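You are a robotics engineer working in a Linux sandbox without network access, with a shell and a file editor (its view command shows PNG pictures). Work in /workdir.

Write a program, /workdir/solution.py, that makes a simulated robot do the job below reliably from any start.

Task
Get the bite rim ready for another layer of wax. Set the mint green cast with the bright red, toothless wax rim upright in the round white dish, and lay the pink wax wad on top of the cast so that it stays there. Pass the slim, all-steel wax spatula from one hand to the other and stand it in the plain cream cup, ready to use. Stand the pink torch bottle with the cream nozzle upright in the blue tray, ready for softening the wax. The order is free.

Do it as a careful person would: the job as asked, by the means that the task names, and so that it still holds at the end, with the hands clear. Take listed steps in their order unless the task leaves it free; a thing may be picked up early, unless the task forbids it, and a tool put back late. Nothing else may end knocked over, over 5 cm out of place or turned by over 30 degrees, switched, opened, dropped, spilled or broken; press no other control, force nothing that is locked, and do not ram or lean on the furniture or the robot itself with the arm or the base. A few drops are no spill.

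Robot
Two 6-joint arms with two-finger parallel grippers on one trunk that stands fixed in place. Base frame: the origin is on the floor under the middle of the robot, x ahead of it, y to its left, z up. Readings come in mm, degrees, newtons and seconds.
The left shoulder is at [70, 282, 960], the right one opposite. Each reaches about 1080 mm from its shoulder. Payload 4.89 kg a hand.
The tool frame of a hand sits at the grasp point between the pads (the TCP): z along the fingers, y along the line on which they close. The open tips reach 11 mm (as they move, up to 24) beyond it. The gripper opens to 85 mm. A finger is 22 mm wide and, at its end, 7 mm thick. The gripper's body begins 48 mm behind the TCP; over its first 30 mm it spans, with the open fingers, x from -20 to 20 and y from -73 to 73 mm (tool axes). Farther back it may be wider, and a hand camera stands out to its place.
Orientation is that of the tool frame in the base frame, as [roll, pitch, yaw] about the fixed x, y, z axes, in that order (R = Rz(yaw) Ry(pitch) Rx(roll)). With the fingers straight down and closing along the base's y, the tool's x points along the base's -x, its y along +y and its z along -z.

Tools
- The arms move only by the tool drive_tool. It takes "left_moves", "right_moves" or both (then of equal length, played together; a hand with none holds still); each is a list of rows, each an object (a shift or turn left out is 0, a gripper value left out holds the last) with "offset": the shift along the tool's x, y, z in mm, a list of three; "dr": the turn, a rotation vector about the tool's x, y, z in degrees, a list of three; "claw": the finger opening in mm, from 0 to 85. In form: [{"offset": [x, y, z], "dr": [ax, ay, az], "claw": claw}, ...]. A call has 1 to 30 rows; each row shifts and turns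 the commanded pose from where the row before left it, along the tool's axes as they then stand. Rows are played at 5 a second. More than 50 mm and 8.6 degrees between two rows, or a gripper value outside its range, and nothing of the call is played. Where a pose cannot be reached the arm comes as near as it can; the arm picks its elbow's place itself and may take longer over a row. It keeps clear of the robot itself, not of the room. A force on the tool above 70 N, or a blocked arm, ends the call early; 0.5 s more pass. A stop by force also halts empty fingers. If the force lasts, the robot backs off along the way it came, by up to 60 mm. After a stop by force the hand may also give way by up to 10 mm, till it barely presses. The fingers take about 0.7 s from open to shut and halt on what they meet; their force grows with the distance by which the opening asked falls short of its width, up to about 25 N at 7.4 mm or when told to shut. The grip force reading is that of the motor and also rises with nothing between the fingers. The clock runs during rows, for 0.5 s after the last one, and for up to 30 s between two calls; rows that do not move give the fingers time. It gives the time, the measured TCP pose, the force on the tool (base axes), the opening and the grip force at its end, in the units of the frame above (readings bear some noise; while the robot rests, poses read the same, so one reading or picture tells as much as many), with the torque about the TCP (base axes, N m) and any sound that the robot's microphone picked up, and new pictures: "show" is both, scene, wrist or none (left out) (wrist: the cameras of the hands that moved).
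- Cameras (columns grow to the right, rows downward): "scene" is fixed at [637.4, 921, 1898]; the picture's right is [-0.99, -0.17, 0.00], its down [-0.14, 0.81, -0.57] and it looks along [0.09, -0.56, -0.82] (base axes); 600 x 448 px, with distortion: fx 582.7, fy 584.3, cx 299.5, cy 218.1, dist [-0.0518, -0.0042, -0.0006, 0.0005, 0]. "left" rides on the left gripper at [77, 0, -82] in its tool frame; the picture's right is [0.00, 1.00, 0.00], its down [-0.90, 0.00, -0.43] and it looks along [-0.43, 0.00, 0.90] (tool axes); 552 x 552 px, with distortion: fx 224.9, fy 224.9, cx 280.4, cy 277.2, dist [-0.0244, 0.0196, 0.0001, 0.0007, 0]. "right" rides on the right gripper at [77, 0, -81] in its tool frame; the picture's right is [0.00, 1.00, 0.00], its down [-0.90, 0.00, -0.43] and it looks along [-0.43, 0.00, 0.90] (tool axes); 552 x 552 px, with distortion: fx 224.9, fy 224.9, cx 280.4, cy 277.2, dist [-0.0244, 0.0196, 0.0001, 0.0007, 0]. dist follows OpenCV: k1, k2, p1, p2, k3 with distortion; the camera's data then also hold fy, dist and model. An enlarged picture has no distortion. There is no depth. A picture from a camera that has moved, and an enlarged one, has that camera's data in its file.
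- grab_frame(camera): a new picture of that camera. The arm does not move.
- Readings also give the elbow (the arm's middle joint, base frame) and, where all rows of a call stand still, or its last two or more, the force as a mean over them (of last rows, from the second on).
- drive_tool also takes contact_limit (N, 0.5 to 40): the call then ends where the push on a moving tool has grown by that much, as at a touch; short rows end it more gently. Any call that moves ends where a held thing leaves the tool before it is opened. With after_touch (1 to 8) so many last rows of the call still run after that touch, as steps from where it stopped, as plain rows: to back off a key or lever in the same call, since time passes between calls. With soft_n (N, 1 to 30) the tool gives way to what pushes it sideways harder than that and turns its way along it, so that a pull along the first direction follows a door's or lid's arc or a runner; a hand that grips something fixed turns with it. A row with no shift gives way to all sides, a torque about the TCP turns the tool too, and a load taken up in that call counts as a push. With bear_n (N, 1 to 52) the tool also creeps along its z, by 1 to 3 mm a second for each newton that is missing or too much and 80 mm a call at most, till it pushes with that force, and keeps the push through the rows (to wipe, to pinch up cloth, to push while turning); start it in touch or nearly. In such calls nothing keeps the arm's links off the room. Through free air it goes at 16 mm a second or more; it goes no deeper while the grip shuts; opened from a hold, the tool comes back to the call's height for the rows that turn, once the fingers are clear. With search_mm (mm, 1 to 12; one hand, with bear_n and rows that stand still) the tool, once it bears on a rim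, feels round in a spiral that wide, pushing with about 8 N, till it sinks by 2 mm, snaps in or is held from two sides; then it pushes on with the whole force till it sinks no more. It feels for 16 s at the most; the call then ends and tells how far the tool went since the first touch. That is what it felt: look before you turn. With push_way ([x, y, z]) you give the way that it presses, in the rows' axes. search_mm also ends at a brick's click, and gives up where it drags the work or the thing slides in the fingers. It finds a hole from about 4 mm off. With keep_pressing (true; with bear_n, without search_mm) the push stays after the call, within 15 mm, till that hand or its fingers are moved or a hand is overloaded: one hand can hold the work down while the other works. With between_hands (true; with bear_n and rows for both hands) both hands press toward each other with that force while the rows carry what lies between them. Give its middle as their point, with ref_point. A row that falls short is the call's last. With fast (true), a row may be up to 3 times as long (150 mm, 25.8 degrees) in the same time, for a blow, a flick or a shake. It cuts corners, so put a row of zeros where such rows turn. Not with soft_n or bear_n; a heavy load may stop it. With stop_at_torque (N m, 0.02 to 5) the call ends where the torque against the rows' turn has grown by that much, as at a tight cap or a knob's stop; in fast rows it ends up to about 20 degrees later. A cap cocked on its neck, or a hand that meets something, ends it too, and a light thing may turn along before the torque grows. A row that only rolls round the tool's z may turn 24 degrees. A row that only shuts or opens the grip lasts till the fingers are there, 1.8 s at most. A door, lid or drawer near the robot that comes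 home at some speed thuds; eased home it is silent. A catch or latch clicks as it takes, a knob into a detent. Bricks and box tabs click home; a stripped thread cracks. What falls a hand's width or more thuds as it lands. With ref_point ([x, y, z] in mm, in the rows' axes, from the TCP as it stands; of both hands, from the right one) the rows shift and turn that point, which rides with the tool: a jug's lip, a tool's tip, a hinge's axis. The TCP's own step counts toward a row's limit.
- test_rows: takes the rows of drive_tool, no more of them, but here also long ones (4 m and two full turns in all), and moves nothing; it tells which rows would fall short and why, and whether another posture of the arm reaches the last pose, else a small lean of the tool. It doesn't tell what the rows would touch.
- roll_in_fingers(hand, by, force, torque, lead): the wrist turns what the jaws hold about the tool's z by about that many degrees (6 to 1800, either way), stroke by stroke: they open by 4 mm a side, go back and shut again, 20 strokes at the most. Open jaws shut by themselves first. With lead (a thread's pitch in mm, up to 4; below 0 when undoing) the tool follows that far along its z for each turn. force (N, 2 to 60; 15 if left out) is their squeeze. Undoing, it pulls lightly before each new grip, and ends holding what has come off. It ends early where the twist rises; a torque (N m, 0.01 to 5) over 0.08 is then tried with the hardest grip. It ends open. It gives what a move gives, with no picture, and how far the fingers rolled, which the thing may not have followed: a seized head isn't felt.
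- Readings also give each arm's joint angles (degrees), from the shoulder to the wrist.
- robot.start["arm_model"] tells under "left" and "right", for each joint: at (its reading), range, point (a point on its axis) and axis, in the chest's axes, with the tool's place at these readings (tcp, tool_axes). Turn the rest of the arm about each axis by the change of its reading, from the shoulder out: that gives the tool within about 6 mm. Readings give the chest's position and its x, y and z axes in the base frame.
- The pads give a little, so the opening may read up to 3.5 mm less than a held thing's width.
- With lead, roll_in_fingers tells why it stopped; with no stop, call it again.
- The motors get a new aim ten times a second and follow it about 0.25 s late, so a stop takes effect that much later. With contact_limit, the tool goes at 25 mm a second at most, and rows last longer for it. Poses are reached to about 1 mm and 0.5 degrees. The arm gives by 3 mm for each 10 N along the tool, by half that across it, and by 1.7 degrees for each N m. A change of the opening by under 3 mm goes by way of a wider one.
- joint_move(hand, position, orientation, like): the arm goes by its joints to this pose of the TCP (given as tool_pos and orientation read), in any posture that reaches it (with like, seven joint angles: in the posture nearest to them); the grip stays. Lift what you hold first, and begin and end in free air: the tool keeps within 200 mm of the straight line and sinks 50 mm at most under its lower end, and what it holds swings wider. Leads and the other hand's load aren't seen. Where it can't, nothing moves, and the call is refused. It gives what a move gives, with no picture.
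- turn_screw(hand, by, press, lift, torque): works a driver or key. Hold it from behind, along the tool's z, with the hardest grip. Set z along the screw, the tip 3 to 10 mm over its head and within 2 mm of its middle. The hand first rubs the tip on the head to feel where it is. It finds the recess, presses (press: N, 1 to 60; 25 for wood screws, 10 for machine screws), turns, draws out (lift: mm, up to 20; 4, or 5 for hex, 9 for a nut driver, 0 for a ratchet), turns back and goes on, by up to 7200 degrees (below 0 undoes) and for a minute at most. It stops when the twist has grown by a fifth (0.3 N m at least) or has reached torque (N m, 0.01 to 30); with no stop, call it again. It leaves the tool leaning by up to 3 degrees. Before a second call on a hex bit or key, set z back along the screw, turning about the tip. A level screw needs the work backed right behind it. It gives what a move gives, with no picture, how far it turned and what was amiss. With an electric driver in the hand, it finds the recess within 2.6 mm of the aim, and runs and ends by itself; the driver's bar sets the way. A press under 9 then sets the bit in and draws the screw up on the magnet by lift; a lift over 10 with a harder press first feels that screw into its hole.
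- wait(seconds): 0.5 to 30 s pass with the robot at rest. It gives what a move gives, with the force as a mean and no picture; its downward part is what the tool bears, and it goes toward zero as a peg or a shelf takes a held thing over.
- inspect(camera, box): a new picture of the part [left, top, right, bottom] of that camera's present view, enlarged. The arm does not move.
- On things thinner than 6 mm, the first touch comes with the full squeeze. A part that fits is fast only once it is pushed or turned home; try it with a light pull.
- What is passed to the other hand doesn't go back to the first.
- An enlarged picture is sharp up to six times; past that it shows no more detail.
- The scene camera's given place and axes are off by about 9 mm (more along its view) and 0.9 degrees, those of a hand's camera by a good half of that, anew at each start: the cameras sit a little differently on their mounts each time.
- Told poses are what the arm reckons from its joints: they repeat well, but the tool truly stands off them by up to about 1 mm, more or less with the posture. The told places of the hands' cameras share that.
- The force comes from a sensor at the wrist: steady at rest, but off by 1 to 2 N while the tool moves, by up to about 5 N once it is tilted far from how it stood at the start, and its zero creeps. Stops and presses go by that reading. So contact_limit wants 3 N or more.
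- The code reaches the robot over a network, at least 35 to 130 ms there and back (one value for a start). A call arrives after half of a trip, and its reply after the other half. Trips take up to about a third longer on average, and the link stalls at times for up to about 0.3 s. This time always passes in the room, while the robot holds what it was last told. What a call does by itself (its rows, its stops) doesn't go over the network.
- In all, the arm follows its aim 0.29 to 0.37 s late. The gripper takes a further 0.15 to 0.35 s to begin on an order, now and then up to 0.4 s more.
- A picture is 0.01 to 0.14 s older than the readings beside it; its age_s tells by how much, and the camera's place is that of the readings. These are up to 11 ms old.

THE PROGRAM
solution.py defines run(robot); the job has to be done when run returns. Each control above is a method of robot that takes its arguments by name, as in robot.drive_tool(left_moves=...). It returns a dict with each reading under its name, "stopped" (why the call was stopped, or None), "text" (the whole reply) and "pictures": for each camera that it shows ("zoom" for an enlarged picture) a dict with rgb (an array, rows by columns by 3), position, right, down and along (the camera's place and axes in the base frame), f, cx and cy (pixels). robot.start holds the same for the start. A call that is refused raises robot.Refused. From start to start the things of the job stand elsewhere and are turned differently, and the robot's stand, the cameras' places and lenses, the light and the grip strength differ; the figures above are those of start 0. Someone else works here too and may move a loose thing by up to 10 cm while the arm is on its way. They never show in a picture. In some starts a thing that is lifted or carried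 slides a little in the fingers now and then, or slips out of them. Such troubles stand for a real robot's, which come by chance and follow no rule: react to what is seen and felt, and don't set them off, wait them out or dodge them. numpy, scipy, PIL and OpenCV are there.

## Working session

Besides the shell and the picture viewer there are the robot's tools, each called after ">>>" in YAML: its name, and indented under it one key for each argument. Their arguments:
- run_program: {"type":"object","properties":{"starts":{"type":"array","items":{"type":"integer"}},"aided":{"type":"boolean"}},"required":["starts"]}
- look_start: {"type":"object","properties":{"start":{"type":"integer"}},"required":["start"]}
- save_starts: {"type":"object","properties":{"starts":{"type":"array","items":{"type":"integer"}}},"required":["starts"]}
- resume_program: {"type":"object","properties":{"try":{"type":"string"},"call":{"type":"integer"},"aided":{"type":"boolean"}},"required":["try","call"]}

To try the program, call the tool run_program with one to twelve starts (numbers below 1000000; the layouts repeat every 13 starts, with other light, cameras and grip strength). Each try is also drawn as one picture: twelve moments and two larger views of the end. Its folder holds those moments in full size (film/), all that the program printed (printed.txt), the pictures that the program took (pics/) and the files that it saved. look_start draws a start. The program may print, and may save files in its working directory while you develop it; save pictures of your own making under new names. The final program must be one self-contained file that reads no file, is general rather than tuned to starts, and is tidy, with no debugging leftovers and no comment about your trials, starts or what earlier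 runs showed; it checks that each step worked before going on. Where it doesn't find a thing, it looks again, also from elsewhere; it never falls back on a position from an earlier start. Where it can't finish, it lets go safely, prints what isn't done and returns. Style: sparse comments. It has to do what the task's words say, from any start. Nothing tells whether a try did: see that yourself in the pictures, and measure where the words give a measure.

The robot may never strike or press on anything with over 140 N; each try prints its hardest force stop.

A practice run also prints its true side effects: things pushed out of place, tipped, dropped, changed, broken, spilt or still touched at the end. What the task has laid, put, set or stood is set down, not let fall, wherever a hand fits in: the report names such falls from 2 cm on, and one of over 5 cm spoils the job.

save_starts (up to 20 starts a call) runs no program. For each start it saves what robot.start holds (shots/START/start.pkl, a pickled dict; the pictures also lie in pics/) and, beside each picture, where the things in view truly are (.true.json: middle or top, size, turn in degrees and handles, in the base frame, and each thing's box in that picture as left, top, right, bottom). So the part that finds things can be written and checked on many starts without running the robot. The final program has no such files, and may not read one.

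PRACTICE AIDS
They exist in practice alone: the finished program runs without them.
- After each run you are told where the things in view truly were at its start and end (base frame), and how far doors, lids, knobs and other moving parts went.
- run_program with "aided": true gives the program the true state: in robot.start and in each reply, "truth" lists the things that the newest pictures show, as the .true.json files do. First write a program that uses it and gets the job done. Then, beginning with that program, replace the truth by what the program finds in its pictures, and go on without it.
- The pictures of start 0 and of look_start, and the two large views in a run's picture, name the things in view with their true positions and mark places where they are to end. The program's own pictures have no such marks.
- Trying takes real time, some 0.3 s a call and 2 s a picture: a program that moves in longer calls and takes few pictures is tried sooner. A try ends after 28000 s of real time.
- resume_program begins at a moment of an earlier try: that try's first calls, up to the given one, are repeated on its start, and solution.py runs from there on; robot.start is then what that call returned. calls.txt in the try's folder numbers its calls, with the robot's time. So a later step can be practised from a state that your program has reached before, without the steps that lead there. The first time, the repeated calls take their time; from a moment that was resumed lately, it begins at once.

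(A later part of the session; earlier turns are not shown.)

View /workdir/pics/a.png

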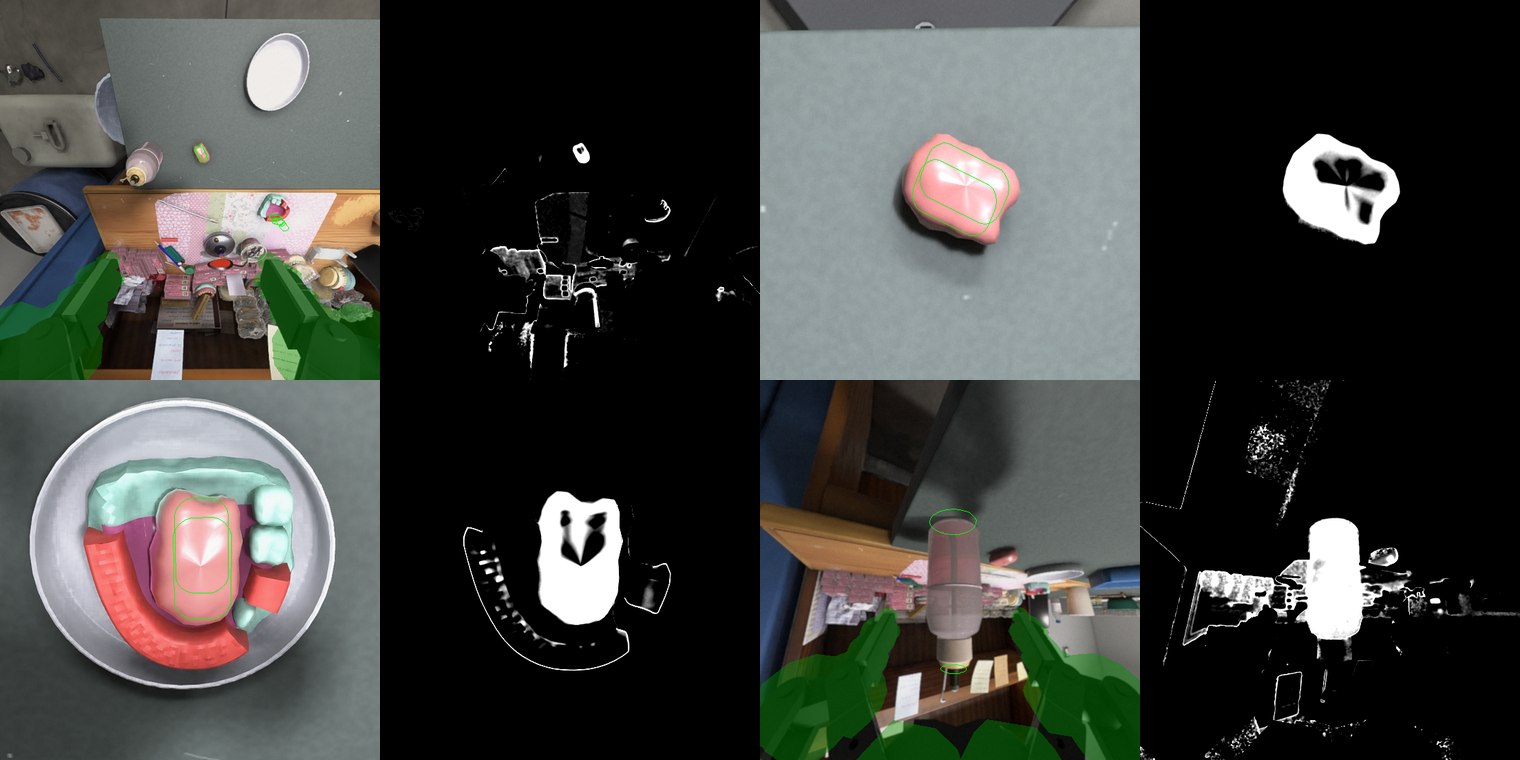

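```bash
cd /workdir && ls && cat build.sh && cat src/00_head.py && cat src/10_vision.py
```

```text
__pycache__
build.sh
dev
pics
runs
shots
solution.py
src
start0
#!/bin/bash
cd /workdir
if [ "$1" = final ]; then cat src/[0-8]*.py > solution.py; else cat src/[0-8]*.py src/${1:-90_dev}.py > solution.py; fi
python3 -m py_compile solution.py && wc -l solution.py
"""Set out a bite rim for its next layer of wax: cast, wax wad, spatula and torch.

Lengths are in mm and angles in degrees, in the base frame.
A tool pose is [x, y, z, yaw, tilt, lean]; with tilt and lean 0 the fingers point down.
A thing's place is [x, y, z of its foot, yaw].
"""
import contextlib
import itertools
from collections import namedtuple

import cv2
import numpy as np
from scipy import ndimage
from scipy.optimize import least_squares, minimize
from scipy.spatial.distance import cdist
from scipy.spatial.transform import Rotation

TOP = 750.0
ROD = 165
DOWN = np.diag([-1.0, 1.0, -1.0])

# Upright prisms: half length, half width, corner radius, height.
SIZE = {
    "cast": (8, 8, 26, 31),
    "wad": (9, 2, 11, 20),
    "spatula": (80, 0, 3, 6),
    "torch": (0, 0, 26, 149),
    "dish": (0, 0, 47, 16),
    "cup": (0, 0, 34, 95),
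    "tray": (72, 47, 8, 30),
}

HOMES = {"torch": "tray", "cast": "dish", "wad": "cast", "spatula": "cup"}
# Where a thing's foot comes to rest, from the foot of what takes it and in that one's axes.
SEAT = {"tray": (0, 0, 4), "dish": (0, 0, 4), "cast": (-3, -3, 17), "cup": (0, 0, 5)}

# What stands at the back of the bench, from the middle of the wooden board's front edge:
# x, y, half depth, half width, corner radius, bottom, top.
FURNITURE = np.array([
    [165, -69, 0, 0, 44, 0, 40],        # spirit lamp
    [172, -55, 0, 20, 22, 0, 95],       # its flame and the spoon above
    [170, 25, 0, 0, 34, 0, 62],         # tin of burs
    [152, -209, 6, 24, 0, 0, 6],        # wax strip
    [200, -215, 45, 45, 0, 0, 14],      # pens and lighter
    [285, 0, 100, 400, 0, 0, 42],       # front row of cases
    [315, 0, 100, 400, 0, 0, 400],      # piles behind them
    [213, 370, 0, 0, 48, 0, 160],       # phone
    [282, 0, 100, 420, 0, 212, 900],    # shelf with its notes
    [285, 400, 100, 20, 0, 0, 900],     # its side walls
    [285, -440, 100, 60, 0, 0, 900],
], float)


class Trouble(Exception):
    """A step did not work; the hands are to be cleared and the step tried afresh."""


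def wrap(angle, period=360):
    return (angle + period / 2) % period - period / 2


def heading(yaw):
    yaw = np.radians(yaw)
    return np.stack([np.cos(yaw), np.sin(yaw), np.zeros_like(yaw)], -1)


def turned(points, yaw):
    return np.asarray(points, float) @ Rotation.from_euler("z", yaw, degrees=True).as_matrix().T


def ramp(x, zero, one):
    return np.clip((x - zero) / (one - zero), 0, 1)


def distance_to_prisms(points, prisms):
    """Signed distance to the nearest of the prisms [x, y, yaw, half x, half y, radius, bottom, top]."""
    nearest = np.full(points.shape[:-1], np.inf)
    for x, y, yaw, half_x, half_y, radius, bottom, top in prisms:
        c, s, _ = heading(yaw)
        dx, dy, z = points[..., 0] - x, points[..., 1] - y, points[..., 2]
        u, v = np.abs(c * dx + s * dy) - half_x, np.abs(c * dy - s * dx) - half_y
        side = np.hypot(np.maximum(u, 0), np.maximum(v, 0)) + np.minimum(np.maximum(u, v), 0) - radius
        rise = np.maximum(z - top, bottom - z)
        gap = np.hypot(np.maximum(side, 0), np.maximum(rise, 0)) + np.minimum(np.maximum(side, rise), 0)
        nearest = np.minimum(nearest, gap)
    return nearest


def furniture(bench):
    return [(bench[0] + x, bench[1] + y, 0, hx, hy, r, TOP + z0 if z0 else 0, TOP + z1)
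            for x, y, hx, hy, r, z0, z1 in FURNITURE]


def on_worktop(xy, bench, margin):
    """Whether the points lie on the free part of the table or the board."""
    x, y = xy[..., 0] - bench[0], xy[..., 1] - bench[1]
    table = (x > margin - 280) & (x < 10) & (y > margin - 280) & (y < 620)
    board = (x > 0) & (y > margin - 400) & (y < 520) & (x < 185)
    foot = np.concatenate([xy[..., :2], np.full(x.shape + (1,), TOP + 2)], -1)
    return (table | board) & (distance_to_prisms(foot, furniture(bench)) > margin)


def tip_reach(opening):
    """How far the finger tips stand beyond the TCP."""
    return np.interp(opening, [0, 20, 40, 60, 85], [24.7, 25, 23.5, 20, 12])


def hand_spheres(opening):
    """The gripper as spheres [x, y, z, radius] in the tool frame."""
    tip, y = tip_reach(opening), opening / 2
    crank_y, crank_z = np.interp(opening, [0, 85], [50, 62]), np.interp(opening, [0, 85], [-66, -88])
    quarter = [(7, y + 4, tip - 4, 4.5), (4, y + 7, tip - 14, 8), (4, y + 7, tip - 28, 8),
               (6, y + 6, tip - 46, 12), (6, y + 20, tip - 52, 15), (6, crank_y, crank_z + 16, 15),
               (6, crank_y, crank_z, 16), (1, 17, -69, 21)]
    paired = [(sx * x, sy * y, z, r) for x, y, z, r in quarter for sx in (1, -1) for sy in (1, -1)]
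    body = [(0, 0, z, 42) for z in (-115, -155, -195)] + [(0, 0, -255, 50)]
    box = [(-42, 0, -95, 20), (-42, 0, -113, 20)]
    camera = [(55, 0, -108, 10), (82, 0, -95, 21)]
    return np.array(paired + body + box + camera, float)


# ---------------------------------------------------------------- seeing

class View:
    """An undistorted picture with its camera; fix is the camera's error in place and angle, gain its white balance."""

    def __init__(self, picture, fix, gain=1.0, blockers=()):
        self.picture, self.gain = picture, gain
        axes = np.array([picture["right"], picture["down"], picture["along"]], float).T
        self.eye = picture["position"] + axes @ fix[:3]
        self.axes = axes @ Rotation.from_rotvec(fix[3:], degrees=True).as_matrix()
        self.f, self.centre = picture["f"], np.array([picture["cx"], picture["cy"]])
        self.blockers, self.maps = blockers, {}

    def pixel(self, points):
        seen = (np.asarray(points, float) - self.eye) @ self.axes
        return self.centre + self.f * seen[..., :2] / np.maximum(seen[..., 2:], 1.0)

    def point(self, pixels, z):
        rays = np.concatenate([(pixels - self.centre) / self.f, np.ones((len(pixels), 1))], 1) @ self.axes.T
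        return self.eye + rays * (z - self.eye[2]) / rays[:, 2:]

    def map(self, name):
        """Per pixel: a log brightness, or how well it fits a colour (0 to 1); NaN where the robot hides it."""
        if not self.maps:
            log = np.log(cv2.GaussianBlur(np.float32(self.picture["rgb"] * self.gain), (0, 0), 0.8) + 6)
            hidden = np.zeros(log.shape[:2], np.uint8)
            circle = heading(np.arange(0, 360, 30))
            ball = np.concatenate([circle, np.roll(circle, 1, 1), np.roll(circle, 2, 1)])
            for *centre, radius in self.blockers:
                if (centre - self.eye) @ self.axes[:, 2] > radius + 8:
                    outline = self.pixel(centre + ball * (radius + 2))
                    cv2.fillConvexPoly(hidden, cv2.convexHull(np.int32(outline)), 1)
            log[hidden > 0] = np.nan
            self.maps = {"a": log[..., 0] - log[..., 1], "b": log[..., 2] - log[..., 1],
                         "green": log[..., 1].copy(), "pale": log.min(2)}
        if name not in self.maps:
            self.maps[name] = COLOURS[name](self.maps["a"], self.maps["b"]).astype(np.float32)
        return self.maps[name]

    def flat(self, name, grid, offset):
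        """The map sampled at the grid's places, shifted by offset (z from the floor)."""
        frame = np.array([grid.across, grid.along, np.append(grid.corner, 0) + offset - self.eye]) @ self.axes
        lens = np.array([[self.f, 0, self.centre[0]], [0, self.f, self.centre[1]], [0, 0, 1]])
        return cv2.warpPerspective(self.map(name), lens @ frame.T, grid.shape[::-1],
                                   flags=cv2.INTER_LINEAR | cv2.WARP_INVERSE_MAP, borderValue=np.nan)


class Grid:
    """Level places around a centre; the row number grows along yaw."""

    def __init__(self, centre, half, step, yaw=0.0):
        count = np.ceil(np.broadcast_to(half, 2) / step).astype(int)
        self.shape, self.step = tuple(2 * count + 1), step
        self.along, self.across = step * heading(yaw), step * heading(yaw + 90)
        self.corner = centre[:2] - (count[0] * self.along + count[1] * self.across)[:2]

    def place(self, row, column):
        return self.corner + np.multiply.outer(row, self.along[:2]) + np.multiply.outer(column, self.across[:2])

    def places(self):
        return self.place(*np.indices(self.shape))

    def peaks(self, score, apart):
        score = np.nan_to_num(score)
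        highest = cv2.dilate(score, np.ones((int(apart / self.step) | 1,) * 2))
        return [(self.place(row, column), float(score[row, column]))
                for row, column in np.argwhere((score == highest) & (score > max(0.3 * score.max(), 0.02)))]


# a = log(red / green), b = log(blue / green)
COLOURS = {
    "red": lambda a, b: ramp(a, 0.3, 0.6) * ramp(b / np.maximum(a, 0.1), 0.4, 0.25) * ramp(b, -0.3, -0.17),
    "magenta": lambda a, b: ramp(a, 0.18, 0.35) * ramp(b / np.maximum(a, 0.1), 0.22, 0.38),
    "wax": lambda a, b: ramp(a, 0.12, 0.26) * ramp(a, 0.68, 0.56) * ramp(np.abs(b + 0.01), 0.12, 0.06),
    "palate": lambda a, b: np.maximum(COLOURS["magenta"](a, b), COLOURS["wax"](a, b)),
    "mint": lambda a, b: ramp(a, -0.11, -0.19) * ramp(b, 0.12, 0.04),
    "blue": lambda a, b: ramp(b - a, 0.2, 0.35) * ramp(b, 0.08, 0.16),
    "rose": lambda a, b: ramp(a, 0.0, 0.06) * ramp(a, 0.5, 0.35) * ramp(np.abs(b - 0.015), 0.085, 0.045),
    "cream": lambda a, b: ramp(a, -0.04, 0.0) * ramp(a, 0.22, 0.14) * ramp(b, 0.02, -0.02) * ramp(b, -0.25, -0.16),
    "white": lambda a, b: ramp(np.abs(a + 0.01), 0.05, 0.03) * ramp(np.abs(b - 0.025), 0.07, 0.045),
    "wood": lambda a, b: ramp(b, -0.12, -0.22) * ramp(a, -0.02, 0.06),
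    "steel": lambda a, b: ramp(a, -0.065, -0.04) * ramp(a, 0.45, 0.3) * ramp(b, -0.22, -0.12) * ramp(b - a, 0.2, 0.12),
    "table": lambda a, b: ramp(np.abs(a + 0.1), 0.07, 0.045) * ramp(np.abs(b + 0.02), 0.1, 0.06),
}


def outline(half_x, half_y, radius):
    ring = heading(np.arange(9, 360, 18))[:, :2]
    return ring * radius + np.sign(ring) * [half_x, half_y]


def slices(colour, polygon, bottom, top, taper=1.0, step=2.5):
    count = int(np.ceil((top - bottom) / step)) + 1
    return [(z, colour, np.array(polygon, float) * k)
            for z, k in zip(np.linspace(bottom, top, count), np.linspace(1, taper, count))]


def mirrored(half):
    return half + [(x, -y) for x, y in reversed(half)]


CAST_BASE = mirrored([(-29.5, 18), (-26, 27), (-18, 30.5), (-2, 31.5), (10, 28.5), (20, 21.5), (27, 10), (29.5, 2)])
CAST_RIM = [(-12, -31), (0, -29.5), (10, -26.5), (20, -20), (27, -11), (29, -2), (28, 6), (23, 15),
            (14, 6), (17, -3), (15, -10), (9, -17), (0, -20), (-13, -22)]

# Level slices (height, colour, outline), to be painted from the bottom up.
MODELS = {name: sorted(parts, key=lambda part: part[0]) for name, parts in {
    "cast": slices("mint", CAST_BASE, 0, 10, 0.98)
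    + slices("mint", mirrored([(-29, 18), (-25, 26), (-12, 28), (8, 22), (20, 10)]), 12, 17, 0.97)
    + slices("palate", [(-13, -25), (-20, 14), (10, 14), (19, 3), (19, -8), (8, -20)], 17.1, 17.1)
    + slices("red", CAST_RIM, 13, 30.5)
    + slices("red", [(-3, 15), (0, 27), (10, 24), (7, 13)], 14, 30.5)
    + slices("mint", outline(5, 0, 6) + [-15, 20], 18, 28)
    + slices("mint", outline(0, 0, 4) + [11, 14], 18, 28),
    "wad": [(z, "wax", outline(9, 2, 11 - inset)) for z, inset in
            ((0.5, 5), (2, 2.5), (5, 0.8), (8, 0), (12, 0), (15, 0.8), (18, 2.5), (19.5, 5))],
    "tray": slices("blue", outline(70, 45, 8), 0, 30, 1.03, 10),
    "torch": slices("rose", outline(0, 0, 22), 1, 5, 1.14, 4) + slices("rose", outline(0, 0, 25), 9, 84, step=8)
    + slices("rose", outline(0, 0, 25), 85, 102, 0.7, 4)
    + slices("cream", outline(0, 0, 14), 104, 118, step=4) + slices("wood", outline(0, 0, 12), 120, 124, 0.8),
}.items()}
SYMMETRY = {"cast": 360, "wad": 180, "tray": 180, "spatula": 180, "torch": 0, "dish": 0, "cup": 0}
RINGS = {"dish": (46, 16), "cup": (31.7, 95)}
# A sighting counts from the first score on; from the second on, no better one is looked for.
SURE = {"cast": 0.55, "wad": 0.6, "tray": 0.65, "torch": 0.6, "dish": 0.55, "cup": 0.6, "spatula": 0.62}
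CERTAIN = 0.76


class Painter:
    """Paints a thing's model over a patch of a view and says how well the colours agree."""

    def __init__(self, view, name, place):
        self.view, model = view, MODELS[name]
        self.colours = sorted({colour for _, colour, _ in model})
        self.points = np.concatenate([np.column_stack([polygon, np.full(len(polygon), z)]) for z, _, polygon in model])
        ends = np.cumsum([len(polygon) for _, _, polygon in model])
        self.parts = [(end - len(polygon), end, self.colours.index(colour) + 1)
                      for end, (_, colour, polygon) in zip(ends, model)]
        radius = np.hypot(self.points[:, 0], self.points[:, 1]).max() + 22
        box = view.pixel(place[:3] + np.array(list(itertools.product(
            (-radius, radius), (-radius, radius), (0, self.points[:, 2].max())))))
        size = view.picture["rgb"].shape[1::-1]
        self.origin, end = np.clip(box.min(0), -100, size), np.clip(box.max(0), 0, np.add(size, 100))
        self.scale = 150 / max(np.sqrt(np.prod(np.maximum(end - self.origin, 1))), 75)
        self.shape = tuple(np.maximum((end - self.origin) * self.scale, 2).astype(int))[::-1]
        shrink = np.array([[self.scale, 0, -self.scale * self.origin[0]], [0, self.scale, -self.scale * self.origin[1]]])
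        self.maps = np.array([np.zeros(self.shape, np.float32)] + [
            cv2.warpAffine(view.map(colour), shrink, self.shape[::-1], borderValue=np.nan) for colour in self.colours])
        self.seen = ~np.isnan(self.maps[1])
        self.gain = np.nan_to_num(2 * self.maps - 1)
        self.gain[0] = 0

    def labels(self, place):
        pixels = (self.view.pixel(turned(self.points, place[3]) + place[:3]) - self.origin) * self.scale
        pixels = np.int32(np.clip(pixels, -2000, 2000) * 16)
        labels = np.zeros(self.shape, np.uint8)
        for start, end, label in self.parts:
            cv2.fillPoly(labels, [pixels[start:end]], label, shift=4)
        return labels

    def misfit(self, place):
        return -float(np.take_along_axis(self.gain, self.labels(place)[None], 0).sum())

    def score(self, place):
        labels = self.labels(place)
        inside = labels > 0
        if (inside & self.seen).sum() < 0.5 * inside.sum() + 10:
            return 0.0
        around = (cv2.dilate(labels, np.ones((13, 13))) > 0) & (cv2.dilate(labels, np.ones((5, 5))) == 0) & self.seen
        parts = [((labels == i) & self.seen, self.maps[i]) for i in range(1, len(self.maps))]
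        fit = np.average([fits[part].mean() if part.any() else 0 for part, fits in parts],
                         weights=[np.sqrt(part.sum()) for part, _ in parts])
        spill = max(parts, key=lambda pair: pair[0].sum())[1][around].mean() if around.any() else 0
        return float(fit * (1 - 0.7 * spill))


def settle(cost, start, moves, rounds=(1.0, -0.4), tries=120):
    """The nearby minimum of cost, from start along the given moves."""
    moves = np.array(moves, float)
    simplex = np.vstack([np.zeros(len(moves)), np.eye(len(moves))])
    for size in rounds:
        start = start + minimize(lambda x: cost(start + x @ moves), simplex[0], method="Nelder-Mead", options={
            "initial_simplex": size * simplex, "xatol": 0.04, "fatol": np.inf, "maxfev": tries}).x @ moves
    return start


def fit_model(view, name, place):
    painter = Painter(view, name, place)
    moves = np.array([[4, 0, 0, 0], [0, 4, 0, 0], [0, 0, 0, 10]][:3 if SYMMETRY[name] else 2])
    starts = [settle(painter.misfit, np.append(place[:3], yaw), moves, [1.8], 30)
              for yaw in range(0, SYMMETRY[name] or 1, 45)]
    place = settle(painter.misfit, min(starts, key=painter.misfit), moves)
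    return place, painter.score(place)


def mean_seen(layers, least=0.5):
    """The mean over the layers that are not hidden; it counts for less where many are."""
    layers = np.array(layers)
    return np.nansum(layers, 0) / np.maximum((~np.isnan(layers)).sum(0), least * len(layers))


def on_circle(view, colour, grid, radius, z, count=8):
    """How much of a level circle about each of the grid's places shows the colour."""
    return mean_seen([view.flat(colour, grid, radius * way + [0, 0, z])
                      for way in heading(np.arange(count) * 360 / count)], 0.6)


def blob_score(view, name, grid, z):
    def ring(colour, radius, height, count=8):
        return on_circle(view, colour, grid, radius, z + height, count)

    if name == "cast":
        return np.sqrt(ring("red", 20, 26, 16) * ring("mint", 26, 10, 16)) * (0.6 + 2 * ring("palate", 6, 17))
    if name == "wad":
        return (ring("wax", 3, 10, 4) + ring("wax", 9, 10)) / 2 - ring("wax", 29, 10, 12)
    if name == "tray":
        return sum(ring("blue", radius, 15, 16) for radius in (25, 50, 62)) / 3 * (1 - ring("blue", 110, 15, 16))
    body = sum(ring("rose", 20, height) for height in (3, 30, 60, 85)) / 4
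    return body * (0.3 + ring("wood", 8, 122) + ring("cream", 10, 111)) * (1.2 - ring("rose", 40, 0, 12)) / 2


def ring_score(view, name, grid, z):
    """How clearly a bright rim of the thing's radius shows at the thing's height, around the thing's colour."""
    radius, height = RINGS[name]
    layers = []
    for way in heading(np.arange(0, 360, 9)):
        inner, rim, outer = (view.flat("pale", grid, (radius + d) * way + [0, 0, z + height]) for d in (-3.5, 0, 3))
        layer = np.clip((rim - outer) / 0.15, -0.5, 1) + 0.1 * np.clip(rim - outer, 0, 1)
        layers.append(layer if name == "dish" else (layer + np.clip((rim - inner) / 0.1, -0.5, 1)) / 2)
    if name == "dish":
        return (mean_seen(layers, 0.45) * ramp(on_circle(view, "white", grid, radius - 6, z + height, 20), 0.1, 0.6)
                * ramp(on_circle(view, "white", grid, radius + 16, z + height / 2, 20), 0.9, 0.4))
    wall = sum(on_circle(view, "cream", grid, 0.7 * radius, z + share * height) for share in (0.25, 0.6, 1)) / 3
    return mean_seen(layers, 0.7) * ramp(wall, 0.2, 0.7)


def fit_ring(view, name, place):
    for half, step in ((6, 1.0), (1.5, 0.25)):
        grid = Grid(place, half, step)
        score = ndimage.gaussian_filter(ring_score(view, name, grid, place[2]), 0.5 / step)
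        place = np.append(grid.place(*np.unravel_index(score.argmax(), score.shape)), [place[2], 0])
    return place, float(score.max())


def line_score(view, name, grid, z):
    """How clearly a slim rod of the spatula's length lies along the grid's rows."""
    def span(mm):
        return int(mm / grid.step) | 1

    bright = view.flat("green", grid, [0, 0, z + 3])
    hidden = np.isnan(bright)
    bright = cv2.blur(np.nan_to_num(bright, nan=5), (1, span(12)))
    ridge = sum(cv2.morphologyEx(bright, kind, np.ones((1, span(8)))) for kind in (cv2.MORPH_BLACKHAT, cv2.MORPH_TOPHAT))
    steel = cv2.blur(np.nan_to_num(view.flat("steel", grid, [0, 0, z + 3])), (span(4), span(6)))
    ridge = np.clip(cv2.blur(ridge, (span(4), 1)) / 0.16, 0, 1) * ramp(steel, 0.3, 0.7)
    ridge[cv2.dilate(np.uint8(hidden), np.ones((span(12), span(8)))) > 0] = 0
    rod, longer = (cv2.blur(ridge, (1, span(length)), borderType=cv2.BORDER_CONSTANT) for length in (163, 215))
    beyond = (215 * longer - 163 * rod) / 52
    flanks = (np.roll(rod, span(9), 1) + np.roll(rod, -span(9), 1)) / 2
    return rod - 0.6 * beyond - 0.6 * flanks


def fit_rod(view, name, place):
    """The spatula's line first, then its ends; along it all edges run lengthwise, and both sides look alike."""
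    def strip(colour, grid):
        return view.flat(colour, grid, [0, 0, place[2] + 3])

    def slopes(grid):
        return np.gradient(cv2.GaussianBlur(strip("green", grid), (0, 0), 0.8))

    def aligned(yaw):
        grid = Grid(place, (70, 14), 0.5, yaw)
        across = np.clip(np.nan_to_num(slopes(grid)[1]), -0.1, 0.1)
        edges = np.abs(cv2.blur(across, (1, 61))).mean(0)
        column = np.convolve(edges, np.ones(15), "same").argmax()
        near = np.abs(np.arange(len(edges)) - column) <= 8
        centre = np.average(np.nonzero(near)[0], weights=edges[near] + 1e-9)
        return edges[near].sum(), np.append(grid.place(grid.shape[0] // 2, centre), [place[2], yaw])

    for turns in (np.arange(-9, 10, 1.5), np.arange(-1.5, 1.6, 0.25)):
        place = max((aligned(place[3] + turn) for turn in turns), key=lambda pair: pair[0])[1]
        grid = Grid(place, (150, 4.5), 0.5, place[3])
        along, across = np.abs(slopes(grid))
        grain = ramp(np.convolve((across - along).mean(1), np.ones(5) / 5, "same"), 0, 0.015)
        row = np.convolve(np.nan_to_num(grain - 0.5), np.ones(2 * ROD), "same").argmax()
        place = np.append(grid.place(row, grid.shape[1] // 2), place[2:])
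    offset = np.abs(np.arange(len(grain)) - row) / 2
    body, beyond = np.nan_to_num(grain[offset < 80]), np.nan_to_num(grain[(offset > 88) & (offset < 105)], nan=0.5)
    grid = Grid(place, (70, 11), 1.0, place[3])
    sides = [strip(colour, grid) for colour in ("a", "b", "green")]
    unlike = np.nan_to_num([side[:, :4].mean(1) - side[:, -4:].mean(1) for side in sides]).mean(1) / [0.1, 0.1, 0.8]
    steel = np.nan_to_num(strip("steel", grid)[:, 10:13]).mean()
    return place, float(body.mean() * (1 - 0.6 * beyond.mean()) * ramp(np.linalg.norm(unlike), 1.2, 0.5) * ramp(steel, 0.3, 0.7))


def detect(view, name, bench, centre, half):
    """Likely places for the thing within half of centre and at its height, with their scores, the best first."""
    if name == "spatula":
        rough, fit, count = line_score, fit_rod, 8
        grids = {yaw: Grid(centre, 1.4 * half + np.array([115, 14]), 1.5, yaw) for yaw in np.arange(0, 180, 2.0)}
    else:
        rough, fit, count = (ring_score, fit_ring, 3) if name in RINGS else (blob_score, fit_model, 4)
        grids = {0: Grid(centre, half, 2.0 if name in RINGS else 3.0)}
    peaks = [(np.append(xy, [centre[2], yaw]), score) for yaw, grid in grids.items()
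             for xy, score in grid.peaks(rough(view, name, grid, centre[2]), 30)]
    starts = []
    for place, _ in sorted(peaks, key=lambda pair: -pair[1]):
        if (len(starts) < count and np.abs(place[:2] - centre[:2]).max() <= half and on_worktop(place, bench, 12)
                and all(np.linalg.norm((place - other)[:2]) > 20 for other in starts)):
            starts.append(place)
    fits = [fit(view, name, place) for place in starts]
    return sorted([pair for pair in fits if on_worktop(pair[0], bench, 8)], key=lambda pair: -pair[1])


def filled(view, cup):
    """The share of the cup's mouth that shows sharp edges; an empty cup is smooth inside."""
    grid = Grid(cup, 28, 0.5)
    bright = cv2.GaussianBlur(view.flat("green", grid, [0, 0, cup[2] + RINGS["cup"][1]]), (0, 0), 1)
    mouth = np.linalg.norm(grid.places() - cup[:2], axis=-1) < 25
    return float((np.hypot(*np.gradient(bright))[mouth] > 0.035).mean())


def white_balance(view, table):
    """The gains that give the table around this spot its grey green."""
    grid = Grid(table, (40, 270), 4.0)
    a, b = (np.nanmedian(view.flat(name, grid, [0, 0, TOP])) for name in "ab")
    return view.gain * np.exp(np.nan_to_num([-0.09 - a, 0, -0.015 - b]))


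def find_bench(views):
    """The middle of the wooden board's front edge, and how well the views bear it out."""
    grid = Grid(np.array([780.0, 0.0]), (260, 300), 3.0)

    def band(colour, xs, ys):
        return mean_seen([view.flat(colour, grid, [x, y, TOP]) for view in views for x in xs for y in ys], 0.3)

    edge = np.arange(-260, 400, 30)
    front = band("wood", [5], edge) * band("table", [-5, -30], edge)
    depth = np.arange(15, 150, 15)
    ends = (band("wood", depth, [394, 380]) * band("table", depth, [406, 420])
            + band("wood", depth, [-394, -380]) * (1 - band("wood", depth, [-406, -420]))) / 2
    score = ndimage.gaussian_filter(front * (0.2 + ends), 1)
    return grid.place(*np.unravel_index(score.argmax(), score.shape)), float(score.max())


def matching_pixels(first, second, grid):
    """Pairs of pixels that show the same spot of the worktop."""
    patch, shift = 18, 32
    pictures, valid = [], 1
    for view in (first, second):
        flat = view.flat("green", grid, [0, 0, TOP + 1])
        valid = valid & cv2.erode(np.uint8(~np.isnan(flat)), np.ones((2 * patch + 5,) * 2))
        flat = np.nan_to_num(flat, nan=5)
        pictures.append(cv2.GaussianBlur(flat, (0, 0), 1) - cv2.GaussianBlur(flat, (0, 0), 6))
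    reach = patch + shift
    mask = np.pad(valid[reach:-reach, reach:-reach], reach)
    corners = cv2.goodFeaturesToTrack(pictures[0], 300, 0.02, 12, mask=mask, blockSize=15)
    pairs = []
    for x, y in [] if corners is None else corners.reshape(-1, 2).astype(int):
        match = cv2.matchTemplate(pictures[1][y - reach:y + reach + 1, x - reach:x + reach + 1],
                                  pictures[0][y - patch:y + patch + 1, x - patch:x + patch + 1], cv2.TM_CCOEFF_NORMED)
        i, j = np.unravel_index(match.argmax(), match.shape)
        if match[i, j] > 0.8 and 0 < min(i, j) and max(i, j) < 2 * shift:
            di, dj = ((p - q) / (2 * (p + q - 2 * m) - 1e-9) for p, m, q in (match[i - 1:i + 2, j], match[i, j - 1:j + 2]))
            spots = grid.place(y, x), grid.place(y + i + di - shift, x + j + dj - shift)
            pairs.append([view.pixel(np.append(spot, TOP + 1)) for view, spot in zip((first, second), spots)])
    return np.array(pairs).reshape(-1, 2, 2)


def calibrate(views, centre):
    """The camera error that makes its views of the worktop agree, and the fewest agreeing spots of any view."""
    grid = Grid(centre, (130, 210), 0.6)
    fix = np.zeros(6)
    for _ in range(2):
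        fixed = [View(view.picture, fix, view.gain, view.blockers) for view in views]
        pairs = {(i, j): matching_pixels(fixed[i], fixed[j], grid)
                 for i, j in itertools.combinations(range(len(views)), 2)}

        def gaps(x):
            cameras = [View(view.picture, x) for view in views]
            return [(cameras[i].point(pixels[:, 0], TOP + 1) - cameras[j].point(pixels[:, 1], TOP + 1))[:, :2]
                    for (i, j), pixels in pairs.items()]

        for scale in (3, 0.4):
            fix = least_squares(lambda x: np.r_[np.concatenate(gaps(x)).ravel(), x[:3] / 10, x[3:]], fix,
                                loss="cauchy", f_scale=scale).x
    agree = {pair: (np.linalg.norm(gap, axis=1) < 1).sum() for pair, gap in zip(pairs, gaps(fix))}
    return fix, min(sum(count for pair, count in agree.items() if i in pair) for i in range(len(views)))
```

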